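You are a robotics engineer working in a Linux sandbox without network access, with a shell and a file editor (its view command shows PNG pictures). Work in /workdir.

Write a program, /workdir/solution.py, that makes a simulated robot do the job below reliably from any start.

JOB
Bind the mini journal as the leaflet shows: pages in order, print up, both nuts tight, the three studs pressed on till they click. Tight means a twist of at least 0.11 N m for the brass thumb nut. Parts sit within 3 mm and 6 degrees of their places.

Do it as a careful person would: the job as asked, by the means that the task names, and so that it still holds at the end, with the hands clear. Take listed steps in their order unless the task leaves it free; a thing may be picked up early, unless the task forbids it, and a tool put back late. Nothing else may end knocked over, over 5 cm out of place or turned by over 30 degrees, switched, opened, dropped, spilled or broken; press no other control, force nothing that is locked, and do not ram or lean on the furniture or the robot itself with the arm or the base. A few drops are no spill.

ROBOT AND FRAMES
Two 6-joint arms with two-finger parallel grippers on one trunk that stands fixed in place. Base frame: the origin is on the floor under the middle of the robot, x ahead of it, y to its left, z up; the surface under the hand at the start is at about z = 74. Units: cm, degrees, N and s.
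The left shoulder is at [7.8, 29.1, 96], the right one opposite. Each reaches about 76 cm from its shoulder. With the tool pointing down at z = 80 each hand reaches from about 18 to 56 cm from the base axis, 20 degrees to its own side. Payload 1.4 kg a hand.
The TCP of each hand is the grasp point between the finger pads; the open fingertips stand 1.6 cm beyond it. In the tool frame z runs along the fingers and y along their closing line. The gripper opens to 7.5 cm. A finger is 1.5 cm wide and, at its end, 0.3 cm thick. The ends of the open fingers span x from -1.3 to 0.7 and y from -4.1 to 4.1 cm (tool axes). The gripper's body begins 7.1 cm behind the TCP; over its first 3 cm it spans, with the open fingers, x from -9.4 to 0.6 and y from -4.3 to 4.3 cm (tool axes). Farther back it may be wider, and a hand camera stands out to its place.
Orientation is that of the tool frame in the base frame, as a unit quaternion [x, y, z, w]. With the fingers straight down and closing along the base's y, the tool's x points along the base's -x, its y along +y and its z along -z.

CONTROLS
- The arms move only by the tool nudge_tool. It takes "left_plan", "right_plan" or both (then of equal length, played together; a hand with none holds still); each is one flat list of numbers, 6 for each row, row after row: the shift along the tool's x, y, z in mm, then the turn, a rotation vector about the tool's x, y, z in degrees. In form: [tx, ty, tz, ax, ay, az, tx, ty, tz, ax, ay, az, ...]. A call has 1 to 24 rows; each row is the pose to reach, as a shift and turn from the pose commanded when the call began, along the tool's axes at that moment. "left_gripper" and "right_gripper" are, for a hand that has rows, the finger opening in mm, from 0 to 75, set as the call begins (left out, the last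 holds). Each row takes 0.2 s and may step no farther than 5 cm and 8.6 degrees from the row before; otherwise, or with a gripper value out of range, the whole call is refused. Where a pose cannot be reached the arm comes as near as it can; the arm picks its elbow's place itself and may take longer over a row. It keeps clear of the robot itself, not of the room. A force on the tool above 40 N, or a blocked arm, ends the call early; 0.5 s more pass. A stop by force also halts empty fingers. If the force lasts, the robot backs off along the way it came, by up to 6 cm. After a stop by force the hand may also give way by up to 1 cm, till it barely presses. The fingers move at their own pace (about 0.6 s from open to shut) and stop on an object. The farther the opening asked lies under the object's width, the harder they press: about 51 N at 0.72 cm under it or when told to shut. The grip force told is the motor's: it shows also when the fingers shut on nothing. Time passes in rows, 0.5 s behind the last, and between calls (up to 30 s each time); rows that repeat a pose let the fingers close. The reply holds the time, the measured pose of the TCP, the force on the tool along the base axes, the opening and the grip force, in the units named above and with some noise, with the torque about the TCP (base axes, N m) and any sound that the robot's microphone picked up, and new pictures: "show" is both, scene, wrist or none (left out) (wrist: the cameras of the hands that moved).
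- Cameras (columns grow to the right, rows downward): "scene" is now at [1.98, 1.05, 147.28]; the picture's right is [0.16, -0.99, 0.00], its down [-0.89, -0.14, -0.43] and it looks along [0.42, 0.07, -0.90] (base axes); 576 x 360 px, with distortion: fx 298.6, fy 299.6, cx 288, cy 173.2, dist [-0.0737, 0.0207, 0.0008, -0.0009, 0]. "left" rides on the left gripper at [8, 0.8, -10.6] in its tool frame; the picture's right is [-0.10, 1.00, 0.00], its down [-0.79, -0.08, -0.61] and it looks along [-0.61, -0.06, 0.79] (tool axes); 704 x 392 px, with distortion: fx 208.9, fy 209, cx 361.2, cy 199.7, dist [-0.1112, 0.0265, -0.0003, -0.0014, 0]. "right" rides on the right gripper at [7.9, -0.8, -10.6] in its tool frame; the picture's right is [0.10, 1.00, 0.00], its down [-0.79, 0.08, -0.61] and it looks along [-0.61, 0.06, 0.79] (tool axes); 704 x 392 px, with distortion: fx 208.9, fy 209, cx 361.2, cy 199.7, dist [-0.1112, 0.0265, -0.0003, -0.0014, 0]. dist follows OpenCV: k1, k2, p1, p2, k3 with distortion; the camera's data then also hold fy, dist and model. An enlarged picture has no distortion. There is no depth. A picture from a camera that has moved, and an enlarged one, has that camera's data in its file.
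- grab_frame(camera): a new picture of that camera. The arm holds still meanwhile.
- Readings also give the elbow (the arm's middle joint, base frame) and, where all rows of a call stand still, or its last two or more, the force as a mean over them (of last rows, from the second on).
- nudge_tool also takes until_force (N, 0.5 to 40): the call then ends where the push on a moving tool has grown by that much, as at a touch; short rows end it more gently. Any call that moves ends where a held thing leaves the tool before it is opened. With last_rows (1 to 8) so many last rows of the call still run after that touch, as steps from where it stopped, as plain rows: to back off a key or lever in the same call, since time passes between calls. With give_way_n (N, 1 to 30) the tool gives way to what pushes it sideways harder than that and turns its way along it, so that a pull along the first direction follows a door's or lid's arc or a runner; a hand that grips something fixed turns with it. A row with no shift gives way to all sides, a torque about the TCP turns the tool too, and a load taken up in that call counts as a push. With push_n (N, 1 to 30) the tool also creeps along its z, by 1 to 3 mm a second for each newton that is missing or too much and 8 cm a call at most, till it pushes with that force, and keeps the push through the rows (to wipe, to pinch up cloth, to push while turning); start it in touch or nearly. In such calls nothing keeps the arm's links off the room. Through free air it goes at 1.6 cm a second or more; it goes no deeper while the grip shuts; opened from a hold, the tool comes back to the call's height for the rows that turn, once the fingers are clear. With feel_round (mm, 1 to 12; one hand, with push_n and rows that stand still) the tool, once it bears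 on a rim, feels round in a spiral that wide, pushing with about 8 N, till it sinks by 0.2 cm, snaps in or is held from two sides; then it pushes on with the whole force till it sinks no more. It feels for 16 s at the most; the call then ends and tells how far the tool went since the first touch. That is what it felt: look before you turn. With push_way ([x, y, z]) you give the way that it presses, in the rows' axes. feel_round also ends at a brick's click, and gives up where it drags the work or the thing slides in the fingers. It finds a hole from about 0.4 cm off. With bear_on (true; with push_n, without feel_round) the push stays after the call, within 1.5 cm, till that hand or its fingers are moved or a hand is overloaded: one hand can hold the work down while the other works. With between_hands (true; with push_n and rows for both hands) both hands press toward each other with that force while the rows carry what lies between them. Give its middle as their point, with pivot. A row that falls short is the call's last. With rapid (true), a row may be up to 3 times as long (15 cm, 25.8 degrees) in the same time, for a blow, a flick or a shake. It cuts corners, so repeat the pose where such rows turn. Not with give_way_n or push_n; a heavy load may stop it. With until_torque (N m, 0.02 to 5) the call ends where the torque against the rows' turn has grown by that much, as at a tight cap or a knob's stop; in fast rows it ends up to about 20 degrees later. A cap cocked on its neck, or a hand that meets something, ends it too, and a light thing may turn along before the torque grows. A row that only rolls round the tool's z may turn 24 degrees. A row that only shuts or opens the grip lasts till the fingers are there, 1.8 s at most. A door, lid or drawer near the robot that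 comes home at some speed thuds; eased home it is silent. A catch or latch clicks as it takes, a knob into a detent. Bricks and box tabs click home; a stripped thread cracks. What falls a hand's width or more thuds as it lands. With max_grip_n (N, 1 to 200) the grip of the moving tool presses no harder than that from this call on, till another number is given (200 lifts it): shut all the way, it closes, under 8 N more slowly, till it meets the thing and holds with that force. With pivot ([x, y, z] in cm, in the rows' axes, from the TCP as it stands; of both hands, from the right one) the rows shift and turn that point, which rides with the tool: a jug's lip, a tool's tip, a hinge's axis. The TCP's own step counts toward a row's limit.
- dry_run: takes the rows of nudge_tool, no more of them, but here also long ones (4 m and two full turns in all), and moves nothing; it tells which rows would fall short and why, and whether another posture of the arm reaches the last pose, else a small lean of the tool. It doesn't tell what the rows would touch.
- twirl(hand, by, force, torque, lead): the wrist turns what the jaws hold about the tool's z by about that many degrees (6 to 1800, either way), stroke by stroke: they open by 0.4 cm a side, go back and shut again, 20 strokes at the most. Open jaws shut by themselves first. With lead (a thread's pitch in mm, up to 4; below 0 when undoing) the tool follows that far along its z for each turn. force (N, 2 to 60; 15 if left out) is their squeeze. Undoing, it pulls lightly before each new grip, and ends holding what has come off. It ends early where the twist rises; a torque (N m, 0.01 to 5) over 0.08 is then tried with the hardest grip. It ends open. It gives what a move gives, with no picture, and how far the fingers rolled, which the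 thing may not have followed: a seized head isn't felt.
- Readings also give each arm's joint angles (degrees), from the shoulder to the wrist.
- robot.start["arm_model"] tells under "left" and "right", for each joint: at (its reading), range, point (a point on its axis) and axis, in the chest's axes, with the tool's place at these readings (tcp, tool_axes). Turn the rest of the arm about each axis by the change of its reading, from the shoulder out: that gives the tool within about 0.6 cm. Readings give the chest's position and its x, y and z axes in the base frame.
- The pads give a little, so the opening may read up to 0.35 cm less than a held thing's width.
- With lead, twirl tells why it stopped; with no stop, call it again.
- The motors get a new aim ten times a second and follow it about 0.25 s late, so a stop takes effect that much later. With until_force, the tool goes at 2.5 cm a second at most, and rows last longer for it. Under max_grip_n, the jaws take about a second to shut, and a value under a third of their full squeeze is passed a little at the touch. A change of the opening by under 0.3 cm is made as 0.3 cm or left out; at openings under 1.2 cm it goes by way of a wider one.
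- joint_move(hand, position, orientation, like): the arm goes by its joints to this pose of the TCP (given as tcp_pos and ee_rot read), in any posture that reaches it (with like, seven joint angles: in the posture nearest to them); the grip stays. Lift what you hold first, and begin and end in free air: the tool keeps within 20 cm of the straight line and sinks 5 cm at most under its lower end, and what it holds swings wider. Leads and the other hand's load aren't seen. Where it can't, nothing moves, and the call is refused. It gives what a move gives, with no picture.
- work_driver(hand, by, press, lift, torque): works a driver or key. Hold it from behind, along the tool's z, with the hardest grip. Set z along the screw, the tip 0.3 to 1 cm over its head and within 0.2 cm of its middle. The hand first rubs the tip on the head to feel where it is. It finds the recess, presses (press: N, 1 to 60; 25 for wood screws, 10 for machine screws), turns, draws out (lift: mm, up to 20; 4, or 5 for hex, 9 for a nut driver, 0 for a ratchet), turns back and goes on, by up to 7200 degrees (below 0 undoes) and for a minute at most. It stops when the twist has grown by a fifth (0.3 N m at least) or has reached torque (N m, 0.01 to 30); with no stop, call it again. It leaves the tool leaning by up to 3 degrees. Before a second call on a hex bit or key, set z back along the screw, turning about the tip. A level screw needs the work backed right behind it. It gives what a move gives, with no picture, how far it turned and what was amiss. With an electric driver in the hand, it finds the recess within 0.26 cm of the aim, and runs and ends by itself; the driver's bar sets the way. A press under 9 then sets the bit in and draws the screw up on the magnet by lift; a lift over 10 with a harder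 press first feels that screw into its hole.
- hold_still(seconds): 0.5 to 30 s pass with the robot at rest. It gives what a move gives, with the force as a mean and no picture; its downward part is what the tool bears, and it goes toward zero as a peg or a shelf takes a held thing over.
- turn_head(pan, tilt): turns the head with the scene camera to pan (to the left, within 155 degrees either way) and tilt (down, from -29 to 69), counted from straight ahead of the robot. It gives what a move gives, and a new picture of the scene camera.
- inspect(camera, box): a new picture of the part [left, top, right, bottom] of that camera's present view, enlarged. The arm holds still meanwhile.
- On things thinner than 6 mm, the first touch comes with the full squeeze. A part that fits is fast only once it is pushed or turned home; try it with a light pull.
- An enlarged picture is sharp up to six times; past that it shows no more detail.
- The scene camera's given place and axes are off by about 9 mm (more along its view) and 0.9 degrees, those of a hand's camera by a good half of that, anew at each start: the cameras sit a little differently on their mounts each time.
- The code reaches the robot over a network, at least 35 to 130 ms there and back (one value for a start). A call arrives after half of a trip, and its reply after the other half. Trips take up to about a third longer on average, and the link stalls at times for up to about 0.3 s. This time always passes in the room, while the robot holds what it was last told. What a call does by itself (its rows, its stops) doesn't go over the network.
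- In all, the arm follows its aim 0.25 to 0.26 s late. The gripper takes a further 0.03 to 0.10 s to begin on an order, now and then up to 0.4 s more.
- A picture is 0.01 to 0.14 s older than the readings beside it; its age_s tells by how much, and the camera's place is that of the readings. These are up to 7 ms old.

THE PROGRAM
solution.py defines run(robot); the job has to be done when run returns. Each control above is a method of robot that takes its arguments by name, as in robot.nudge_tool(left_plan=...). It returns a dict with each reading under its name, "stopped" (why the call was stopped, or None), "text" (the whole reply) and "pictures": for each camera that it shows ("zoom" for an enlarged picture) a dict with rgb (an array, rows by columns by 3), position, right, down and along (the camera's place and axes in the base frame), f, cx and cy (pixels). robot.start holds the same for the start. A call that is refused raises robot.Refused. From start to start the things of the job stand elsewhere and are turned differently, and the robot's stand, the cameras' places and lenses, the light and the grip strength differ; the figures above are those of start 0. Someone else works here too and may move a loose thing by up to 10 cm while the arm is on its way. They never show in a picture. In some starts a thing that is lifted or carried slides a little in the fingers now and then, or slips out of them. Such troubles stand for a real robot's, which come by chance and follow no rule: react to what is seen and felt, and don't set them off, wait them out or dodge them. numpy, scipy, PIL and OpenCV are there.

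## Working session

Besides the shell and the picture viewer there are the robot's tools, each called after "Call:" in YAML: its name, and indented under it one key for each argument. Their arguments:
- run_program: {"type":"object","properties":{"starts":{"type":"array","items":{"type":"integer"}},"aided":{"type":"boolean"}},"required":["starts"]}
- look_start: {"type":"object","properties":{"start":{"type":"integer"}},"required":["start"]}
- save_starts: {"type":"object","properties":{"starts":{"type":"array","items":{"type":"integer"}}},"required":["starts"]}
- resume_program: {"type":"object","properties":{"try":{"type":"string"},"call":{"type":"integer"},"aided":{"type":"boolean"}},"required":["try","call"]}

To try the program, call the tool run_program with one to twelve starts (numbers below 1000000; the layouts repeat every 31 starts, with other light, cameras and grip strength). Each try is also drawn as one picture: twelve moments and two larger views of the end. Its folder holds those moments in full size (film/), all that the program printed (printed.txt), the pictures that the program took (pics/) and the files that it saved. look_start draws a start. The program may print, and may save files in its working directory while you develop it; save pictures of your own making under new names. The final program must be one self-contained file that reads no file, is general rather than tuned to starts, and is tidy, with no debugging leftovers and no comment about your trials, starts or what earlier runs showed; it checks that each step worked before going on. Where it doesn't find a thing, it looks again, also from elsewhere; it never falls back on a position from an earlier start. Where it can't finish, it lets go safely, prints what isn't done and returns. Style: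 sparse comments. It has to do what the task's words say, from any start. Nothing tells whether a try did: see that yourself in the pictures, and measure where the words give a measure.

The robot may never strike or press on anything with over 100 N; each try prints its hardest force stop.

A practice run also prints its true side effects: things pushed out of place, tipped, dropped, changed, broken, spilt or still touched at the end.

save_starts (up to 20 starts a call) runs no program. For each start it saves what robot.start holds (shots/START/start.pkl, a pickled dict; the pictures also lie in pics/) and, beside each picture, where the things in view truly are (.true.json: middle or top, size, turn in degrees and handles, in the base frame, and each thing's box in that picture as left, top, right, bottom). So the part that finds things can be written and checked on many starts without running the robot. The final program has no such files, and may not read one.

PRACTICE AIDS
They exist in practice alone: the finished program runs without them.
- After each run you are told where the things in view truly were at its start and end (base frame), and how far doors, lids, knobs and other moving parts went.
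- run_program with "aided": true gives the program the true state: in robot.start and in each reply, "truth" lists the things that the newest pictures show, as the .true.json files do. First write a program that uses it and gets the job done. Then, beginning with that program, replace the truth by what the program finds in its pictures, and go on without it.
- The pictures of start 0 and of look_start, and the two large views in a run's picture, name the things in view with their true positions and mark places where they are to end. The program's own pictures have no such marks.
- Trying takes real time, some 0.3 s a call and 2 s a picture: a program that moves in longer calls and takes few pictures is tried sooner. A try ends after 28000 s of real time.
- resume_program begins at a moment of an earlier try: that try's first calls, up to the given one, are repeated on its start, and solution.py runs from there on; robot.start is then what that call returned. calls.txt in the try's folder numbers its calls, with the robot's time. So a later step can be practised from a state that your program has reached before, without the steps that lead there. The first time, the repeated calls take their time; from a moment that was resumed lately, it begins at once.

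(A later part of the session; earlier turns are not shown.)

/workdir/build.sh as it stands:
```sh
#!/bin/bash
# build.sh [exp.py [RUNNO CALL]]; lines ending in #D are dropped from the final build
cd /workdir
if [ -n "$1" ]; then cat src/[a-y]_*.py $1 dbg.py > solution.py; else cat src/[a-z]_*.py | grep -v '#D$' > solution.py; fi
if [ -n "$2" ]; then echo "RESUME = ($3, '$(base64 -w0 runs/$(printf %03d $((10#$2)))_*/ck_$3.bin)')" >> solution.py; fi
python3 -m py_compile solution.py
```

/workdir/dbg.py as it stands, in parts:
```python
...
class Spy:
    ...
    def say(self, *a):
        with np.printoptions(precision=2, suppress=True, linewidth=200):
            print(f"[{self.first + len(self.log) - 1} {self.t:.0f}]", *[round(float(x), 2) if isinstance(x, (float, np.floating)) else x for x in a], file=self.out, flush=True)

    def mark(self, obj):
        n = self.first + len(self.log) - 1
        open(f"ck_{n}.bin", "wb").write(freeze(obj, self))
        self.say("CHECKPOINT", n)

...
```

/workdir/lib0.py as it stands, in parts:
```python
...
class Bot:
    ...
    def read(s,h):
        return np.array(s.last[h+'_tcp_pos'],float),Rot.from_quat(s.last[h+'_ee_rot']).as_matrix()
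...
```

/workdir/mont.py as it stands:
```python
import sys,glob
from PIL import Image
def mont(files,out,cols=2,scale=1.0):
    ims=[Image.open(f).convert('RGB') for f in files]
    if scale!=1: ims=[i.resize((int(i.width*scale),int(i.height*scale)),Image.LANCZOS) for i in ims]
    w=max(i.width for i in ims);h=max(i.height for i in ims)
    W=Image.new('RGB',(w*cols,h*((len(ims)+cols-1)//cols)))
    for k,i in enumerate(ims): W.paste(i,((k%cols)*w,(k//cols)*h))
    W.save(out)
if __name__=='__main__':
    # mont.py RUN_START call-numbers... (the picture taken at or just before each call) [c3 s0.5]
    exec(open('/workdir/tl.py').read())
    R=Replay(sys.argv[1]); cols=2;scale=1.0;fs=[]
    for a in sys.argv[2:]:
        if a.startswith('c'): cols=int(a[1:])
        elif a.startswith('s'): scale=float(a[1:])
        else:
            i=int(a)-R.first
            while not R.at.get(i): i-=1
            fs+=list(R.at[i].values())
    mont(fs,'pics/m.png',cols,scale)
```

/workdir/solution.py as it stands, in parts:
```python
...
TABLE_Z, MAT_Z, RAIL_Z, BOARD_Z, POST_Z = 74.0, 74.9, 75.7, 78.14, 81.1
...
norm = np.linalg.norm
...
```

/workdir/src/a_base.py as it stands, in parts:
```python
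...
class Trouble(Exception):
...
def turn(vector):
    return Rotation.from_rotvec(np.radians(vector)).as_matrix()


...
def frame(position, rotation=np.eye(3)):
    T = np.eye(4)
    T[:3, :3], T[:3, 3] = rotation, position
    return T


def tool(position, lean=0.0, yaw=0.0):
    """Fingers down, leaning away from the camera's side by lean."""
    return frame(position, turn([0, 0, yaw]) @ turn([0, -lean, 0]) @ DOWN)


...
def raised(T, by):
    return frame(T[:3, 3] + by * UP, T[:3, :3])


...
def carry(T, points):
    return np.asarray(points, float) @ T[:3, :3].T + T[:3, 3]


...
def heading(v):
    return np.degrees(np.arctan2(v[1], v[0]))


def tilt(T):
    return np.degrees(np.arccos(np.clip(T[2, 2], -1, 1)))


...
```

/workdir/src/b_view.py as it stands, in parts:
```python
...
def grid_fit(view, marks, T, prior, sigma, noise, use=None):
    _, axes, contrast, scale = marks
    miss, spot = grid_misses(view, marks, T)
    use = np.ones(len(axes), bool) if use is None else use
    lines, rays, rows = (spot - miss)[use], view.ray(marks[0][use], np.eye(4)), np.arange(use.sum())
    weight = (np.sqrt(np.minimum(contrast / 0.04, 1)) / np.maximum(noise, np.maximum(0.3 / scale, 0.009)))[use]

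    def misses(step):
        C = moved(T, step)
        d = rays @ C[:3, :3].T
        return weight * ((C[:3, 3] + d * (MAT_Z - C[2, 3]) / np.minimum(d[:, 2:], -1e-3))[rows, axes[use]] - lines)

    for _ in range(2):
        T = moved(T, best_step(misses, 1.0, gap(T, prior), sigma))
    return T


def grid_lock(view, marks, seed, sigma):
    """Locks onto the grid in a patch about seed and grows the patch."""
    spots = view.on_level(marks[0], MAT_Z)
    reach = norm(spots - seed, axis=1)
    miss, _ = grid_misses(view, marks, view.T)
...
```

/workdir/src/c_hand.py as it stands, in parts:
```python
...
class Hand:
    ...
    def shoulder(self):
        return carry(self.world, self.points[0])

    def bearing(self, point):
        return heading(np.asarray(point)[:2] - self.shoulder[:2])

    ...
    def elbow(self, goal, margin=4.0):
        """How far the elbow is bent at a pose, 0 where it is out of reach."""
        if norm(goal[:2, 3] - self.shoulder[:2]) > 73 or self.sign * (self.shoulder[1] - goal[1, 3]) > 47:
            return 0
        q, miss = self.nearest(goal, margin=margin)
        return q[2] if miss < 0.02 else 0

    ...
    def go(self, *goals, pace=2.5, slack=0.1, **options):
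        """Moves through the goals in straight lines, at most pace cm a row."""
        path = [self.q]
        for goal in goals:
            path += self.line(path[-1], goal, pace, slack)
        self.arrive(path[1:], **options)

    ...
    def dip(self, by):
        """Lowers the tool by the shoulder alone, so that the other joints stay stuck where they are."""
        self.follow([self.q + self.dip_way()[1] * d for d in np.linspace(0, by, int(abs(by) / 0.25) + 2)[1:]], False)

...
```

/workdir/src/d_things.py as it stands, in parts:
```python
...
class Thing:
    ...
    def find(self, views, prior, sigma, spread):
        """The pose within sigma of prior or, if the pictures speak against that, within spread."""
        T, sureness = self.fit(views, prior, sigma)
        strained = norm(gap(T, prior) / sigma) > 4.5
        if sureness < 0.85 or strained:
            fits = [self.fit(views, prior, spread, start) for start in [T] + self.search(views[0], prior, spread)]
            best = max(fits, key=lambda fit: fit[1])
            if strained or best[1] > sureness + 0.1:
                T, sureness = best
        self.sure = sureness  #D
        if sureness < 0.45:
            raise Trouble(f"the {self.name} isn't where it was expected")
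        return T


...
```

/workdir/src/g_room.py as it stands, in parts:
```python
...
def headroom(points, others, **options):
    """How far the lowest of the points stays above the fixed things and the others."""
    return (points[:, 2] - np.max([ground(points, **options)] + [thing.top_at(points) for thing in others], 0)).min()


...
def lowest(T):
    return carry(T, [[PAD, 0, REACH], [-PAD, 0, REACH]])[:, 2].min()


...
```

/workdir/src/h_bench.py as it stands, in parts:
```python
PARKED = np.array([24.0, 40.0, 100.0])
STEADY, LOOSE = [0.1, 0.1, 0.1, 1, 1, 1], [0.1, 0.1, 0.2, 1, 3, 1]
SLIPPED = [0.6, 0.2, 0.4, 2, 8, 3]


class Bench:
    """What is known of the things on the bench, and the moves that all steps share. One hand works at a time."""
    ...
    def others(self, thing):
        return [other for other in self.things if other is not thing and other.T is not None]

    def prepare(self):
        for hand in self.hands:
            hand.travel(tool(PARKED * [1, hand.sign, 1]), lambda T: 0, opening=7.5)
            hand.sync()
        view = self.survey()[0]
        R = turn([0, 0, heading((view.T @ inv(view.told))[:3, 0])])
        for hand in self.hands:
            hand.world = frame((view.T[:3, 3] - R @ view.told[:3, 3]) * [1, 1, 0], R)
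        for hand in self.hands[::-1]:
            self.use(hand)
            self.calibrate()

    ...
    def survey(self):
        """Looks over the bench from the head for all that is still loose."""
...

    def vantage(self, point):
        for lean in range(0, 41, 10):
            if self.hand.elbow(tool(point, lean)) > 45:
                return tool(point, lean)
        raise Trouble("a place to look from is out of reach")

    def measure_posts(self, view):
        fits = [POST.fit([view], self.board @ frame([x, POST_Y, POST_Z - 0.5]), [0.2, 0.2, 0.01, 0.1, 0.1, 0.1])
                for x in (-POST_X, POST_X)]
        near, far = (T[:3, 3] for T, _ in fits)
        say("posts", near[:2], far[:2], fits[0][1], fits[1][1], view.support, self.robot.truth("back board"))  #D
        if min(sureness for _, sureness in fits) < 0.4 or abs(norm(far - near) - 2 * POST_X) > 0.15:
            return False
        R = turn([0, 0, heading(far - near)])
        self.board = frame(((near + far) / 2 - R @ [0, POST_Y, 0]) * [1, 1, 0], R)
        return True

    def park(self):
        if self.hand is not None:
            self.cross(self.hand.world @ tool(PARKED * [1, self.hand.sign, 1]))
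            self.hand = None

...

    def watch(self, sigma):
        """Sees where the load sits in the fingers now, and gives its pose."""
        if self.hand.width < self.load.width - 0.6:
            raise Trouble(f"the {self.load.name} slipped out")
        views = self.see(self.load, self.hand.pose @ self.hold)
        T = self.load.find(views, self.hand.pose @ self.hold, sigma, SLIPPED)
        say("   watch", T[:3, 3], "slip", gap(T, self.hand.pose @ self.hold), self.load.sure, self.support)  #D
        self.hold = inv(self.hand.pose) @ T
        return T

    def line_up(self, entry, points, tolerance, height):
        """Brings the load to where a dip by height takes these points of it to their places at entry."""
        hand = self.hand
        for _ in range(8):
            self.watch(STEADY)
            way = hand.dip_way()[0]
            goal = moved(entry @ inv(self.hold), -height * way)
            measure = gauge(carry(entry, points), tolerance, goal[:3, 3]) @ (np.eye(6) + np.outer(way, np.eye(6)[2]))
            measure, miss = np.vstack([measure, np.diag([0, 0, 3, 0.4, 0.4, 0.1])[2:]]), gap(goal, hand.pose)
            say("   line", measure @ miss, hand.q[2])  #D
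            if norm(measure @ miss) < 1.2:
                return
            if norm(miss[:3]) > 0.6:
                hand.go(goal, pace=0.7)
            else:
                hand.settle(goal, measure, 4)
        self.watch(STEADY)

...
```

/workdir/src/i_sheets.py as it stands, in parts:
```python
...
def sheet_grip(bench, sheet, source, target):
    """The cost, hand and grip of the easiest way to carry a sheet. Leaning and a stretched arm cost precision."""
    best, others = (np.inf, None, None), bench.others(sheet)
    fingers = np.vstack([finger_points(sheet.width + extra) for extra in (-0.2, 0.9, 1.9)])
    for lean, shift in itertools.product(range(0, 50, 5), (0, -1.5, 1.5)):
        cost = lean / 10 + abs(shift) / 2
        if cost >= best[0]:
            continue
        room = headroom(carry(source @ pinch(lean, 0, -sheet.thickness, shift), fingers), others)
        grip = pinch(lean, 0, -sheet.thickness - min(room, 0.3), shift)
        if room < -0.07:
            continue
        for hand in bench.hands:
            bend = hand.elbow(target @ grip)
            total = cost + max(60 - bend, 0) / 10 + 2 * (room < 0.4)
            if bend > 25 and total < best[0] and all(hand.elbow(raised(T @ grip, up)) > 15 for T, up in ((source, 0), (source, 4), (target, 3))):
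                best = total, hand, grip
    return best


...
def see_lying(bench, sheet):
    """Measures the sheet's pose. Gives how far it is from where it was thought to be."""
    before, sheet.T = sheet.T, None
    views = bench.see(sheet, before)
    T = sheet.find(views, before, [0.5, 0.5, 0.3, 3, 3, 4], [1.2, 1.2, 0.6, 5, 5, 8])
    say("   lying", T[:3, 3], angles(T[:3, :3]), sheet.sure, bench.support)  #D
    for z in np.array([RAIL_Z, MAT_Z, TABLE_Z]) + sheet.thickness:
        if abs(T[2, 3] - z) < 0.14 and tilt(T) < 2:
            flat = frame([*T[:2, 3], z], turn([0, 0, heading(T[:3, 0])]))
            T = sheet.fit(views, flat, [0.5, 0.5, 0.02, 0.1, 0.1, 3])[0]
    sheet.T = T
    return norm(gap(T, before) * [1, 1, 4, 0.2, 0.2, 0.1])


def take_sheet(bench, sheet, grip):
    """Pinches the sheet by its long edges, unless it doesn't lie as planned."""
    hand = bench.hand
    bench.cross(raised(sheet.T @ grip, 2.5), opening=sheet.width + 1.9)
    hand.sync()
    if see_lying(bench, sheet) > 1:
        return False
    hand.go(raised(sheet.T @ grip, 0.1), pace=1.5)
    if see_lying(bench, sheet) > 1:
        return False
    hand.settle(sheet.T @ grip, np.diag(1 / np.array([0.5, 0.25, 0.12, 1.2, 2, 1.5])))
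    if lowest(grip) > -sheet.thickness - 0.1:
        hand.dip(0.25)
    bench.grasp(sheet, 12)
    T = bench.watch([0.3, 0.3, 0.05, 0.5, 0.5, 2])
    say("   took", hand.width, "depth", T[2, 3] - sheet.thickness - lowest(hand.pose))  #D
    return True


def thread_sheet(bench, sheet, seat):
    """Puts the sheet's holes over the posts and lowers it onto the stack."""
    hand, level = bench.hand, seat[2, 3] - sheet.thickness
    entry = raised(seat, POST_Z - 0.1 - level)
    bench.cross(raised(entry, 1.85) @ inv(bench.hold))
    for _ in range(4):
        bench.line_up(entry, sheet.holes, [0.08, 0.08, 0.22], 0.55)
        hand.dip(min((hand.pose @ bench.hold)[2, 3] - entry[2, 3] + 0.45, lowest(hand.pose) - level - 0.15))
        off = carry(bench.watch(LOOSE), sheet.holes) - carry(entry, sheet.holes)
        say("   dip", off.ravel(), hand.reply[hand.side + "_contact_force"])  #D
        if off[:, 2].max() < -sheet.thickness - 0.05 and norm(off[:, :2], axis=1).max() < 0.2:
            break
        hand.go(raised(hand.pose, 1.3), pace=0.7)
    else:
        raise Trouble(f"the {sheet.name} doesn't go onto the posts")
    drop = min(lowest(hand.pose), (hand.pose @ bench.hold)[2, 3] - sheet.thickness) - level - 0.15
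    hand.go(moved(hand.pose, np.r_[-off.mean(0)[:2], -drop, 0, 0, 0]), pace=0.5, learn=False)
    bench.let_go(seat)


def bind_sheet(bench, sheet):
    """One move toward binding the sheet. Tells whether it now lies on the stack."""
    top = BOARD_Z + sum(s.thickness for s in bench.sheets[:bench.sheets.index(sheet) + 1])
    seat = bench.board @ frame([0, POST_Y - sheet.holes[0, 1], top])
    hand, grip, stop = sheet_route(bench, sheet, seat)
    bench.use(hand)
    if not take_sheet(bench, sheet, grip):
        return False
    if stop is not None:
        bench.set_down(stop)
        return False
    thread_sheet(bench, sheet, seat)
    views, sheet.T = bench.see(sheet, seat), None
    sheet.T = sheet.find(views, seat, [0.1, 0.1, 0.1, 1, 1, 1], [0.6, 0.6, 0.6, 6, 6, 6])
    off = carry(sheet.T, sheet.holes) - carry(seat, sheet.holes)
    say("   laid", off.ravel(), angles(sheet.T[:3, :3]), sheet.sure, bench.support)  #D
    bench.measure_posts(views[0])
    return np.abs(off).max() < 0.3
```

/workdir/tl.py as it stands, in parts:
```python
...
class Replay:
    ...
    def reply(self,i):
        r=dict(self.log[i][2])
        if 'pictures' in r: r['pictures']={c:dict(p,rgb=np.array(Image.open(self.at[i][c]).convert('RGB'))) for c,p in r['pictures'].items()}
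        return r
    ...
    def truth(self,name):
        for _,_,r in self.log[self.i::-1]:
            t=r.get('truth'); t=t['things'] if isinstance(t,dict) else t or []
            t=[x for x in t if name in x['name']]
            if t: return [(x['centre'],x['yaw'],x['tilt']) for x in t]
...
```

```bash
cd /workdir && python3 - <<'E'
def sub(f,a,b):
    s=open(f).read(); assert s.count(a)==1,(f,a,s.count(a)); open(f,'w').write(s.replace(a,b))
sub('src/d_things.py','best[1] > sureness + 0.1','best[1] > sureness + 0.07')
sub('src/h_bench.py','''STEADY, LOOSE = [0.1, 0.1, 0.1, 1, 1, 1], [0.1, 0.1, 0.2, 1, 3, 1]
SLIPPED = [0.6, 0.2, 0.4, 2, 8, 3]
''','''HELD, SLIPPED = [0.02, 0.02, 0.02, 0.2, 0.2, 0.2], [0.5, 0.3, 0.4, 3, 6, 3]
''')
s=open('src/h_bench.py').read().replace('self.watch(STEADY)','self.watch()').replace('def watch(self, sigma)','def watch(self, sigma=HELD)')
i=s.index('    def vantage'); j=s.index('    def measure_posts')
s=s[:i]+'''    def vantage(self, point):
        """The pose at point, or as near to it as will do, from which the camera looks on."""
        for back, lean in ((0, 0), (0, 10), (0, 20), (3, 20), (3, 30), (6, 30), (9, 30), (12, 30)):
            yaw = self.hand.bearing(point) * min(back / 6, 1)
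            goal = tool(point - turn([0, 0, self.hand.bearing(point)])[:, 0] * back, lean, yaw)
            if self.hand.elbow(goal) > 35:
                return goal
        raise Trouble("a place to look from is out of reach")

'''+s[j:]
s=s.replace('''        for hand in self.hands[::-1]:
''','''        for hand in sorted(self.hands, key=lambda hand: -norm(hand.shoulder[:2])):
''')
open('src/h_bench.py','w').write(s)
s=open('src/i_sheets.py').read()
i=s.index('    for z in np.array([RAIL_Z'); j=s.index('    sheet.T = T\n')
s=s[:i]+'''    flat = frame(T[:3, 3], turn([0, 0, heading(T[:3, 0])]))
    room = headroom(carry(flat, sheet.face), bench.others(sheet)) - sheet.thickness
    if abs(room) < 0.35 and tilt(T) < 3.5:
        T = sheet.find(views, raised(flat, -room), *[[0.4, 0.4, 0.02, 0.1, 0.1, 3]] * 2)
'''+s[j:]
s=s.replace('hand.elbow(raised(T @ grip, up)) > 15','hand.elbow(raised(T @ grip, up)) > 26')
s=s.replace('T = bench.watch([0.3, 0.3, 0.05, 0.5, 0.5, 2])','T = bench.watch([0.3, 0.3, 0.04, 0.25, 0.25, 2])')
i=s.index("        hand.dip(min((hand.pose @ bench.hold)"); j=s.index("        hand.go(raised(hand.pose, 1.3)")
s=s[:i]+'''        for _ in range(2):
            hand.dip(min((hand.pose @ bench.hold)[2, 3] - entry[2, 3] + 0.5, lowest(hand.pose) - level - 0.15))
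            off = carry(bench.watch(), sheet.holes) - carry(entry, sheet.holes)
            say("   dip", off.ravel(), hand.reply[hand.side + "_contact_force"])  #D
            if off[:, 2].max() < -0.2 or np.ptp(off[:, 2]) > 0.25:
                break
        if off[:, 2].max() < -0.2 and norm(off[:, :2], axis=1).max() < 0.22:
            break
'''+s[j:]
s=s.replace('[0.1, 0.1, 0.1, 1, 1, 1], [0.6, 0.6, 0.6, 6, 6, 6])','[0.1, 0.1, 0.05, 0.4, 0.4, 1], [0.6, 0.6, 0.6, 6, 6, 6])')
open('src/i_sheets.py','w').write(s)
E
cat > x1.py <<'E'


def main(robot):
    bench = Bench(robot)
    bench.prepare()
    for t in bench.things[11:]:
        say(t.name, None if t.T is None else t.T[:3, 3], t.score)
    say(bench.hands[0].world[:2, 3], robot.truth("back board"), robot.truth("nut"), robot.truth("stud"))
    for sheet in bench.sheets:
        for attempt in range(5):
            try:
                if sheet.T is None:
                    bench.survey()
                if bind_sheet(bench, sheet):
                    break
            except Trouble as e:
                say("TROUBLE", e)
                if bench.load is not None:
                    return
                bench.hand.go(raised(bench.hand.pose, 3), slack=9)
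        else:
            return
        bench.done.append(sheet)
    bench.park()
    mark(bench)
E
./build.sh x1.py
```

```text
(no output)
```

Call:
run_program:
  starts: [8,12,10,30,0,25]
  aided: true

```text
start 8: the program ran to its end; ended at 604 s after 437 calls; force stops 0; side effects: jn spine is still touched; picture: runs/035_start8/film.png
truly, at the start (base frame, cm): red page middle [45.0, 31.5, 75.8], turned -90.0 degrees; yellow page middle [60.0, -5.4, 75.8], turned -90.0 degrees; blue page middle [60.0, 40.5, 75.8], turned -90.0 degrees; brown page middle [45.0, -14.4, 75.8], turned -90.0 degrees; pink page middle [60.0, 22.5, 75.8], turned -90.0 degrees; green page middle [45.0, 40.6, 75.8], turned -90.0 degrees; orange page middle [45.0, -5.5, 75.8], turned -90.0 degrees; purple page middle [60.0, 31.6, 75.8], turned -90.0 degrees; teal page middle [45.0, 22.5, 75.8], turned -90.0 degrees; rose-printed cover middle [60.0, -14.5, 76.0], turned -90.0 degrees; dark spine strip middle [60.0, -23.0, 75.8], turned -90.0 degrees; red cover stud middle [52.8, 0.4, 75.3], turned 122.0 degrees; green cover stud middle [36.0, 9.1, 74.4], turned 99.0 degrees; blue cover stud middle [43.4, -28.3, 75.3], turned -153.0 degrees; brass thumb nut middle [41.0, 1.9, 75.6], turned -167.0 degrees; journal back board middle [52.5, 8.5, 79.5], turned -90.0 degrees
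truly, at the end (base frame, cm): red page middle [52.5, 8.4, 78.2], turned -90.0 degrees; blue page middle [52.5, 8.4, 78.5], turned -90.0 degrees; brown page middle [52.4, 8.5, 78.7], turned -91.0 degrees; pink page middle [52.5, 8.5, 79.0], turned -90.0 degrees; green page middle [52.5, 8.6, 79.1], turned -90.0 degrees; orange page middle [52.5, 8.5, 79.3], turned -90.0 degrees; teal page middle [52.4, 8.5, 79.6], turned -90.0 degrees; rose-printed cover middle [52.6, 8.4, 80.0], turned -90.0 degrees; dark spine strip middle [52.5, 10.2, 82.5], turned -91.0 degrees; red cover stud middle [52.8, 0.4, 75.3], turned 122.0 degrees; green cover stud middle [36.0, 9.1, 74.4], turned 99.0 degrees; blue cover stud middle [43.4, -28.3, 75.3], turned -153.0 degrees; brass thumb nut middle [68.8, -4.1, 74.7], turned -112.0 degrees; brass thumb nut middle [41.0, 1.9, 75.6], turned -167.0 degrees; journal back board middle [52.5, 8.5, 79.5], turned -90.0 degrees; binding block middle [52.5, 8.5, 76.6], turned -90.0 degrees

start 12: the program ran to its end; ended at 705 s after 535 calls; force stops 0; side effects: none; picture: runs/035_start12/film.png
truly, at the start (base frame, cm): red page middle [40.0, 16.5, 75.8], turned -90.0 degrees; yellow page middle [55.0, -20.4, 75.8], turned -90.0 degrees; blue page middle [55.0, 25.5, 75.8], turned -90.0 degrees; brown page middle [40.0, -29.4, 75.8], turned -90.0 degrees; pink page middle [55.0, 7.5, 75.8], turned -90.0 degrees; green page middle [40.0, 25.6, 75.8], turned -90.0 degrees; orange page middle [40.0, -20.5, 75.8], turned -90.0 degrees; purple page middle [55.0, 16.6, 75.8], turned -90.0 degrees; teal page middle [40.0, 7.5, 75.8], turned -90.0 degrees; rose-printed cover middle [55.0, -29.5, 76.0], turned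 -90.0 degrees; dark spine strip middle [55.0, -38.0, 75.8], turned -90.0 degrees; red cover stud middle [48.4, -14.0, 75.3], turned -167.0 degrees; green cover stud middle [31.2, -20.3, 74.4], turned -126.0 degrees; blue cover stud middle [45.2, -37.3, 75.3], turned -105.0 degrees; brass thumb nut middle [33.7, -14.4, 75.6], turned 60.0 degrees; journal back board middle [47.5, -6.5, 79.5], turned -90.0 degrees
truly, at the end (base frame, cm): red page middle [47.5, -6.5, 78.2], turned -89.0 degrees; yellow page middle [47.4, -6.4, 78.4], turned -90.0 degrees; blue page middle [47.5, -6.5, 78.5], turned -89.0 degrees; brown page middle [47.4, -6.5, 78.7], turned -89.0 degrees; pink page middle [47.5, -6.6, 79.0], turned -90.0 degrees; green page middle [47.4, -6.4, 79.1], turned -90.0 degrees; orange page middle [47.5, -6.5, 79.3], turned -90.0 degrees; purple page middle [47.5, -6.5, 79.4], turned -90.0 degrees; teal page middle [47.5, -6.5, 79.6], turned -90.0 degrees; rose-printed cover middle [47.4, -6.6, 80.0], turned -90.0 degrees; dark spine strip middle [47.4, -4.6, 80.0], turned -90.0 degrees; red cover stud middle [48.4, -14.0, 75.3], turned -167.0 degrees; green cover stud middle [31.2, -20.3, 74.4], turned -126.0 degrees; blue cover stud middle [45.2, -37.3, 75.3], turned -105.0 degrees; brass thumb nut middle [64.0, -6.3, 74.7], turned -16.0 degrees; brass thumb nut middle [33.7, -14.4, 75.6], turned 60.0 degrees

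start 10: the program ran to its end; ended at 122 s after 84 calls; force stops 0; side effects: none; picture: runs/035_start10/film.png
truly, at the start (base frame, cm): red page middle [35.0, 31.5, 75.8], turned -90.0 degrees; yellow page middle [50.0, -5.4, 75.8], turned -90.0 degrees; blue page middle [50.0, 40.5, 75.8], turned -90.0 degrees; brown page middle [35.0, -14.5, 75.8], turned -90.0 degrees; pink page middle [50.0, 22.5, 75.8], turned -90.0 degrees; green page middle [35.0, 40.6, 75.8], turned -90.0 degrees; orange page middle [35.0, -5.5, 75.8], turned -90.0 degrees; purple page middle [50.0, 31.6, 75.8], turned -90.0 degrees; teal page middle [35.0, 22.5, 75.8], turned -90.0 degrees; rose-printed cover middle [50.0, -14.5, 76.0], turned -90.0 degrees; dark spine strip middle [50.0, -23.0, 75.8], turned -90.0 degrees; red cover stud middle [58.4, 5.3, 74.9], turned -92.0 degrees; green cover stud middle [26.0, 2.3, 74.4], turned -130.0 degrees; blue cover stud middle [42.1, -30.6, 74.4], turned 159.0 degrees; brass thumb nut middle [60.5, -6.9, 74.7], turned 125.0 degrees; brass thumb nut middle [34.0, -0.4, 75.6], turned -5.0 degrees
truly, at the end (base frame, cm): red page middle [42.5, 8.5, 78.2], turned -90.0 degrees; yellow page middle [42.4, 8.6, 78.4], turned -90.0 degrees; blue page middle [45.5, 12.8, 77.2], turned -90.0 degrees; brown page middle [35.0, -14.4, 75.8], turned -90.0 degrees; pink page middle [50.0, 22.5, 75.8], turned -90.0 degrees; green page middle [35.0, 40.6, 75.8], turned -90.0 degrees; orange page middle [35.0, -5.5, 75.8], turned -90.0 degrees; purple page middle [50.0, 31.6, 75.8], turned -90.0 degrees; teal page middle [35.0, 22.5, 75.8], turned -90.0 degrees; rose-printed cover middle [50.0, -14.5, 76.0], turned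 -90.0 degrees; dark spine strip middle [50.0, -23.0, 75.8], turned -90.0 degrees; red cover stud middle [58.4, 5.3, 74.9], turned -92.0 degrees; green cover stud middle [26.0, 2.3, 74.4], turned -130.0 degrees; blue cover stud middle [42.1, -30.6, 74.4], turned 159.0 degrees; brass thumb nut middle [60.5, -6.9, 74.7], turned 125.0 degrees; brass thumb nut middle [34.0, -0.4, 75.6], turned -5.0 degrees

start 30: the program ran to its end; ended at 566 s after 423 calls; force stops 0; side effects: none; picture: runs/035_start30/film.png
truly, at the start (base frame, cm): red page middle [40.0, 16.5, 75.8], turned -90.0 degrees; yellow page middle [55.0, -20.4, 75.8], turned -90.0 degrees; blue page middle [55.0, 25.5, 75.8], turned -90.0 degrees; brown page middle [40.0, -29.4, 75.8], turned -90.0 degrees; pink page middle [55.0, 7.5, 75.8], turned -90.0 degrees; green page middle [40.0, 25.6, 75.8], turned -90.0 degrees; orange page middle [40.0, -20.5, 75.8], turned -90.0 degrees; purple page middle [55.0, 16.6, 75.8], turned -90.0 degrees; teal page middle [40.0, 7.5, 75.8], turned -90.0 degrees; rose-printed cover middle [55.0, -29.5, 76.0], turned -90.0 degrees; dark spine strip middle [55.0, -38.0, 75.8], turned -90.0 degrees; red cover stud middle [61.9, -5.9, 75.3], turned 23.0 degrees; green cover stud middle [35.9, -11.4, 75.3], turned -170.0 degrees; blue cover stud middle [35.6, -46.2, 74.4], turned -37.0 degrees; brass thumb nut middle [63.5, -16.8, 74.7], turned -177.0 degrees; brass thumb nut middle [41.7, -14.0, 75.6], turned 69.0 degrees
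truly, at the end (base frame, cm): red page middle [47.5, -6.5, 78.2], turned -90.0 degrees; yellow page middle [47.4, -6.4, 78.4], turned -90.0 degrees; blue page middle [47.5, -6.5, 78.5], turned -90.0 degrees; brown page middle [47.5, -6.5, 78.7], turned -90.0 degrees; pink page middle [47.5, -6.5, 79.0], turned -90.0 degrees; green page middle [47.4, -6.5, 79.1], turned -90.0 degrees; orange page middle [47.5, -6.6, 79.3], turned -90.0 degrees; purple page middle [47.5, -6.5, 79.4], turned -90.0 degrees; teal page middle [47.4, -6.6, 79.6], turned -90.0 degrees; rose-printed cover middle [47.5, -6.6, 80.0], turned -90.0 degrees; dark spine strip middle [47.4, -4.6, 80.2], turned -91.0 degrees; red cover stud middle [61.9, -5.9, 75.3], turned 23.0 degrees; green cover stud middle [35.9, -11.4, 75.3], turned -170.0 degrees; blue cover stud middle [35.6, -46.2, 74.4], turned -37.0 degrees; brass thumb nut middle [63.5, -16.8, 74.7], turned -177.0 degrees; brass thumb nut middle [41.7, -14.0, 75.6], turned 69.0 degrees

start 0: the program ran to its end; ended at 183 s after 132 calls; force stops 0; side effects: none; picture: runs/035_start0/film.png
truly, at the start (base frame, cm): red page middle [30.0, 31.5, 75.8], turned -90.0 degrees; yellow page middle [45.0, -5.4, 75.8], turned -90.0 degrees; blue page middle [45.0, 40.5, 75.8], turned -90.0 degrees; brown page middle [30.0, -14.4, 75.8], turned -90.0 degrees; pink page middle [45.0, 22.5, 75.8], turned -90.0 degrees; green page middle [30.0, 40.6, 75.8], turned -90.0 degrees; orange page middle [30.0, -5.5, 75.8], turned -90.0 degrees; purple page middle [45.0, 31.6, 75.8], turned -90.0 degrees; teal page middle [30.0, 22.5, 75.8], turned -90.0 degrees; rose-printed cover middle [45.0, -14.5, 76.0], turned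 -90.0 degrees; dark spine strip middle [45.0, -23.0, 75.8], turned -90.0 degrees; red cover stud middle [21.6, 4.7, 74.9], turned -86.0 degrees; green cover stud middle [25.3, 0.6, 75.3], turned 70.0 degrees; blue cover stud middle [23.5, -31.2, 74.4], turned 1.0 degrees; brass thumb nut middle [28.9, -0.1, 75.6], turned 48.0 degrees; brass thumb nut middle [53.5, 13.9, 74.8], turned 90.0 degrees
truly, at the end (base frame, cm): red page middle [37.4, 8.6, 78.2], turned -90.0 degrees; yellow page middle [37.4, 8.7, 78.4], turned -90.0 degrees; blue page middle [37.4, 8.6, 78.5], turned -90.0 degrees; brown page middle [37.3, 8.7, 80.2], turned -90.0 degrees; pink page middle [45.0, 22.5, 75.8], turned -90.0 degrees; green page middle [30.0, 40.6, 75.8], turned -90.0 degrees; orange page middle [30.0, -5.5, 75.8], turned -90.0 degrees; purple page middle [45.0, 31.6, 75.8], turned -90.0 degrees; teal page middle [30.0, 22.5, 75.8], turned -90.0 degrees; rose-printed cover middle [45.0, -14.5, 76.0], turned -90.0 degrees; dark spine strip middle [45.0, -23.0, 75.8], turned -90.0 degrees; red cover stud middle [21.6, 4.7, 74.9], turned -86.0 degrees; green cover stud middle [25.3, 0.6, 75.3], turned 70.0 degrees; blue cover stud middle [23.5, -31.2, 74.4], turned 1.0 degrees; brass thumb nut middle [28.9, -0.1, 75.6], turned 48.0 degrees; brass thumb nut middle [53.5, 13.9, 74.8], turned 90.0 degrees

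start 25: the program ran to its end; ended at 491 s after 373 calls; force stops 0; side effects: none; picture: runs/035_start25/film.png
truly, at the start (base frame, cm): red page middle [45.0, 31.5, 75.8], turned -90.0 degrees; yellow page middle [60.0, -5.4, 75.8], turned -90.0 degrees; blue page middle [60.0, 40.5, 75.8], turned -90.0 degrees; brown page middle [45.0, -14.4, 75.8], turned -90.0 degrees; pink page middle [60.0, 22.5, 75.8], turned -90.0 degrees; green page middle [45.0, 40.6, 75.8], turned -90.0 degrees; orange page middle [45.0, -5.5, 75.8], turned -90.0 degrees; purple page middle [60.0, 31.6, 75.8], turned -90.0 degrees; teal page middle [45.0, 22.5, 75.8], turned -90.0 degrees; rose-printed cover middle [60.0, -14.5, 76.0], turned -90.0 degrees; dark spine strip middle [60.0, -23.0, 75.8], turned -90.0 degrees; red cover stud middle [36.3, -7.8, 74.4], turned -99.0 degrees; green cover stud middle [48.1, 1.0, 75.3], turned -68.0 degrees; blue cover stud middle [51.7, -26.7, 75.3], turned 72.0 degrees; brass thumb nut middle [69.3, 0.3, 74.7], turned 64.0 degrees; brass thumb nut middle [35.9, -0.9, 74.8], turned -85.0 degrees
truly, at the end (base frame, cm): red page middle [52.4, 8.5, 78.2], turned -90.0 degrees; yellow page middle [52.5, 8.5, 78.4], turned -90.0 degrees; blue page middle [52.4, 8.5, 78.5], turned -90.0 degrees; brown page middle [52.4, 8.6, 78.7], turned -90.0 degrees; pink page middle [52.4, 8.5, 79.0], turned -90.0 degrees; green page middle [52.4, 8.6, 79.1], turned -90.0 degrees; orange page middle [52.4, 8.6, 79.3], turned -90.0 degrees; purple page middle [52.4, 8.6, 79.4], turned -90.0 degrees; teal page middle [52.4, 8.6, 79.6], turned -90.0 degrees; rose-printed cover middle [52.4, 8.5, 80.0], turned -90.0 degrees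; dark spine strip middle [52.5, 10.5, 80.0], turned -90.0 degrees; red cover stud middle [36.3, -7.8, 74.4], turned -99.0 degrees; green cover stud middle [48.1, 1.0, 75.3], turned -68.0 degrees; blue cover stud middle [51.7, -26.7, 75.3], turned 72.0 degrees; brass thumb nut middle [69.3, 0.3, 74.7], turned 64.0 degrees; brass thumb nut middle [35.9, -0.9, 74.8], turned -85.0 degrees
```

```bash
cd /workdir; for s in 10 0; do echo "#### $s"; tail -22 runs/035_start$s/dbg.txt | cut -c1-190; done; for s in 8 12 30 25; do echo "#### $s"; grep -E "==|TROUBLE|dip|calib" runs/035_start$s/dbg.txt | cut -c1-100 | awk '{ if ($3=="dip") printf " dip"; else printf "\n%s", $0 }' | sed 's/\[[-0-9. ]*\] \(None\|\[\)/\1/' | cut -c1-100; echo; done
```

```text
#### 10
[53 80] posts [-3.63  1.93] [3.56 1.94] 0.98 0.73 73 None
[53 80] == yellow page 1.9 left lean 25.0 [-0.74  0.    1.39] None
[56 85]    lying [  7.5  -13.89  75.88] [-0.08  0.21 -0.01] 1.0 31
[58 86]    lying [  7.5  -13.9   75.88] [-0.12  0.18 -0.07] 0.99 26
[61 90]    watch [  7.55 -14.04  75.88] slip [ 0.02 -0.14  0.02  0.02  0.13 -0.04] 1.0 30
[61 90]    took 5.38 depth 0.18
[63 94]    watch [-0.07 -0.09 83.  ] slip [-0.   -0.   -0.    0.    0.02 -0.02] 0.97 49
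[63 94]    line [ 6.9  -2.1  -0.75  6.9  -1.51  0.59 -3.88 -0.12 -0.31  0.04] 104.0
[65 96]    watch [ 0.1   0.15 81.54] slip [-0.    0.    0.    0.04  0.    0.03] 0.96 55
[65 96]    line [-0.12 -1.16 -0.01 -0.12 -1.73 -0.01  0.52 -0.08 -0.08 -0.04] 106.1
[67 98]    watch [ 0.11  0.01 81.77] slip [-0.   -0.    0.   -0.07  0.   -0.  ] 0.97 49
[67 98]    line [ 0.68 -0.02  0.    0.68 -0.34  0.11 -0.16  0.14 -0.05 -0.02] 106.1
[69 100]    watch [-0.07  0.13 80.74] slip [ 0.   -0.    0.    0.06 -0.02  0.05] 0.92 53
[69 100]    dip [-0.05  0.   -0.4  -0.05  0.04 -0.45] [-0.4, -0.3, -0.5]
[73 105]    laid [-0.05  0.   -0.   -0.05  0.03  0.01] [-0.03 -0.05  0.27] 0.89 66
[73 105] posts [-3.55  2.21] [3.57 1.93] 0.32 0.87 66 None
[73 105] == blue page -0.6 left lean 0.0 [0.  0.  1.3] None
[76 110]    lying [ 7.5  32.05 75.87] [-0.14  0.29 -0.02] 1.0 17
[78 112]    lying [ 7.42 32.02 76.02] [-0.1   1.12  0.33] 0.86 12
[83 118]    watch [ 7.51 32.04 75.86] slip [-0.01  0.04  0.   -0.05  0.   -0.95] 0.95 0
[83 118]    took 5.56 depth 0.3
[84 122] TROUBLE the left hand was stopped: stopped in row 16 (left hand): the held thing left the tool; the commanded pose is now the measured one
#### 0
[101 147]    watch [-0.15  0.35 82.83] slip [-0.01 -0.01 -0.    0.03 -0.09  0.33] 0.73 61
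[101 147]    line [ 9.09 -6.43 -0.9   9.09 -6.96  0.36 -2.94 -0.42 -0.35 -0.03] 95.1
[103 149]    watch [ 0.6   0.04 81.02] slip [ 0.44  0.03 -0.75 -0.38  1.05 -0.6 ] 0.67 52
[103 149]    line [-8.32  1.57  0.14 -8.32  2.42  0.14  2.49  0.11 -0.45  0.05] 96.4
[105 151]    watch [ 0.05  0.12 81.82] slip [ 0.   -0.   -0.    0.    0.02 -0.02] 0.62 56
[105 151]    line [ 2.21 -1.34 -0.05  2.21 -1.19  0.07  0.12 -0.01 -0.1   0.01] 98.0
[110 156]    watch [ 0.1   0.05 81.9 ] slip [-0.   -0.   -0.   -0.01 -0.    0.01] 0.68 56
[110 156]    line [ 1.73 -0.82 -0.06  1.73 -0.28  0.11 -0.13  0.05 -0.1   0.03] 97.8
[115 161]    watch [ 0.15  0.02 81.87] slip [ 0.   -0.   -0.   -0.   -0.   -0.01] 0.62 56
[115 161]    line [ 1.06 -0.26 -0.06  1.05  0.16  0.1  -0.03  0.04 -0.1   0.03] 97.6
[120 166]    watch [ 0.1   0.08 81.77] slip [ 0.   -0.   -0.    0.    0.03 -0.04] 0.64 56
[120 166]    line [ 1.28 -0.75 -0.03  1.28 -0.45  0.06  0.27 -0.   -0.11  0.02] 97.9
[122 168]    watch [ 0.16  0.04 81.79] slip [-0.    0.   -0.   -0.01  0.    0.  ] 0.7 55
[122 168]    line [ 0.58 -0.24  0.    0.57  0.06  0.04  0.2   0.03 -0.06  0.02] 97.8
[124 170]    watch [-0.08  0.24 80.93] slip [ 0.05  0.    0.04  0.74 -0.56 -0.31] 0.65 54
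[124 170]    dip [-0.11  0.14 -0.34 -0.11  0.07 -0.34] [-2.4, 0.9, 0.1]
[128 175]    laid [-0.21 -0.26  2.3  -0.21 -0.27  2.33] [31.92 -0.22  0.21] 0.86 77
[128 175] posts [-3.38  2.03] [3.79 1.88] 0.6 0.73 77 None
[128 175] TROUBLE there is no way to take the brown page
[129 177] TROUBLE there is no way to take the brown page
[130 179] TROUBLE there is no way to take the brown page
[131 181] TROUBLE there is no way to take the brown page
#### 8

[21 40] == red page 1.23 left lean 15.0 None dip
[38 65] == yellow page 2.33 left lean 45.0 [-7.5  22.23]
[53 89] == yellow page 1.24 left lean 15.0 None dip
[70 112] == blue page 1.4 left lean 20.0 None dip
[104 153] == brown page 2.35 left lean 35.0 [ 7.5  31.27]
[118 177] == brown page 1.4 left lean 20.0 None dip
[138 204] == pink page 1.4 left lean 20.0 None dip
[165 235] == green page 1.35 left lean 15.0 None dip
[183 260] == orange page 1.38 left lean 15.0 None dip
[210 293] == purple page 1.39 left lean 15.0 None dip dip dip
[272 365] == teal page 1.4 left lean 20.0 None dip
[294 395] == cover 2.25 right lean 25.0 [ -7.5  -13.38]
[308 429] == cover 1.4 left lean 20.0 None dip
[337 469] == spine strip 1.78 right lean 20.0 [ -7.5 -11.4]
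[352 505] == spine strip 0.98 left lean 15.0 None dip dip dip dip dip dip dip dip
[437 604] TROUBLE the spine strip doesn't go onto the posts

#### 12

[23 43] == red page 2.4 left lean 30.0 None dip
[49 82] == yellow page -0.1 right lean 5.0 None dip
[76 121] == blue page 2.4 left lean 30.0 None dip dip dip dip dip
[147 204] == brown page -0.1 right lean 5.0 None dip
[166 234] == pink page 2.4 left lean 30.0 None dip
[209 291] == green page 2.4 left lean 30.0 None dip
[243 334] == green page 1.15 right lean 10.0 None dip dip dip dip
[372 479] == orange page -0.1 right lean 5.0 None dip
[389 503] == purple page 2.4 left lean 30.0 None dip
[407 534] == teal page -0.1 right lean 5.0 None dip
[432 571] == cover -0.09 right lean 5.0 None dip
[455 600] == spine strip 0.4 right lean 10.0 None dip
[499 655] == spine strip 0.4 right lean 10.0 None
[506 665] TROUBLE the fingers missed the spine strip
[507 666] == spine strip 0.4 right lean 10.0 None
[517 680] TROUBLE the fingers missed the spine strip
[518 682] == spine strip 0.4 right lean 10.0 None
[526 692] TROUBLE the fingers missed the spine strip
[527 694] == spine strip 0.4 right lean 10.0 None
[534 704] TROUBLE the fingers missed the spine strip

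#### 30

[21 37] == red page 2.7 left lean 30.0 None dip
[42 71] == yellow page 0.4 right lean 10.0 None dip
[63 103] == blue page 2.9 left lean 35.0 None dip
[112 163] == brown page 0.4 right lean 10.0 None
[119 176] TROUBLE the brown page isn't where it was expected
[125 183] == brown page 0.4 right lean 10.0 None dip
[152 221] == pink page 1.4 right lean 40.0 [  7.5 -13.3]
[167 244] == pink page 0.4 right lean 10.0 None dip
[203 284] == green page 2.87 left lean 30.0 None dip dip dip dip dip dip
[284 377] == orange page 0.4 right lean 10.0 None dip
[303 406] == purple page 2.9 left lean 35.0 None dip
[331 448] == teal page 0.4 right lean 10.0 None dip
[353 482] == cover 0.4 right lean 10.0 None dip
[380 513] == cover 0.4 right lean 10.0 None dip
[397 532] == spine strip 0.81 right lean 10.0 None dip
[414 555] == spine strip 0.82 right lean 10.0 None
[423 566] TROUBLE the right hand was stopped: stopped in row 4 (right hand): the held thing left the

#### 25

[22 39] == red page 1.4 left lean 20.0 None dip
[39 62] == yellow page 2.45 left lean 45.0 [-7.5  22.23]
[53 83] == yellow page 1.4 left lean 20.0 None
[58 89] TROUBLE the yellow page isn't where it was expected
[64 97] == yellow page 1.4 left lean 20.0 None dip
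[86 128] == blue page 1.4 left lean 20.0 None dip
[139 188] == brown page 2.35 left lean 35.0 [ 7.5  31.27]
[155 213] == brown page 1.4 left lean 20.0 None dip
[176 238] == pink page 1.4 left lean 20.0 None dip
[210 274] == green page 1.4 left lean 20.0 None dip
[239 309] == orange page 1.4 left lean 20.0 None dip
[257 330] == purple page 1.4 left lean 20.0 None dip
[291 368] == teal page 1.4 left lean 20.0 None dip
[320 403] == cover 3.9 right lean 45.0 None dip dip dip dip
[354 454] == spine strip 4.68 right lean 45.0 None dip
```

```bash
cd /workdir && sed -n '/== brown/,/^\[103/p' runs/035_start0/dbg.txt | cut -c1-170; python3 mont.py 35_0 99 101 103 122 124 128 c2 s0.9
```

```text
[91 133] == brown page -0.1 left lean 5.0 [-0.15  0.    1.21] None
[94 138]    lying [ -7.44 -22.94  75.94] [ 0.24 -0.29  0.15] 0.97 38
[96 139]    lying [ -7.5  -22.95  76.  ] [0.8  0.14 0.01] 0.66 26
[99 143]    watch [ -7.47 -23.32  75.78] slip [-0.   -0.42 -0.21 -0.72  2.13 -0.49] 0.6 34
[99 143]    took 5.43 depth -0.11
[101 147]    watch [-0.15  0.35 82.83] slip [-0.01 -0.01 -0.    0.03 -0.09  0.33] 0.73 61
[101 147]    line [ 9.09 -6.43 -0.9   9.09 -6.96  0.36 -2.94 -0.42 -0.35 -0.03] 95.1
[103 149]    watch [ 0.6   0.04 81.02] slip [ 0.44  0.03 -0.75 -0.38  1.05 -0.6 ] 0.67 52
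```

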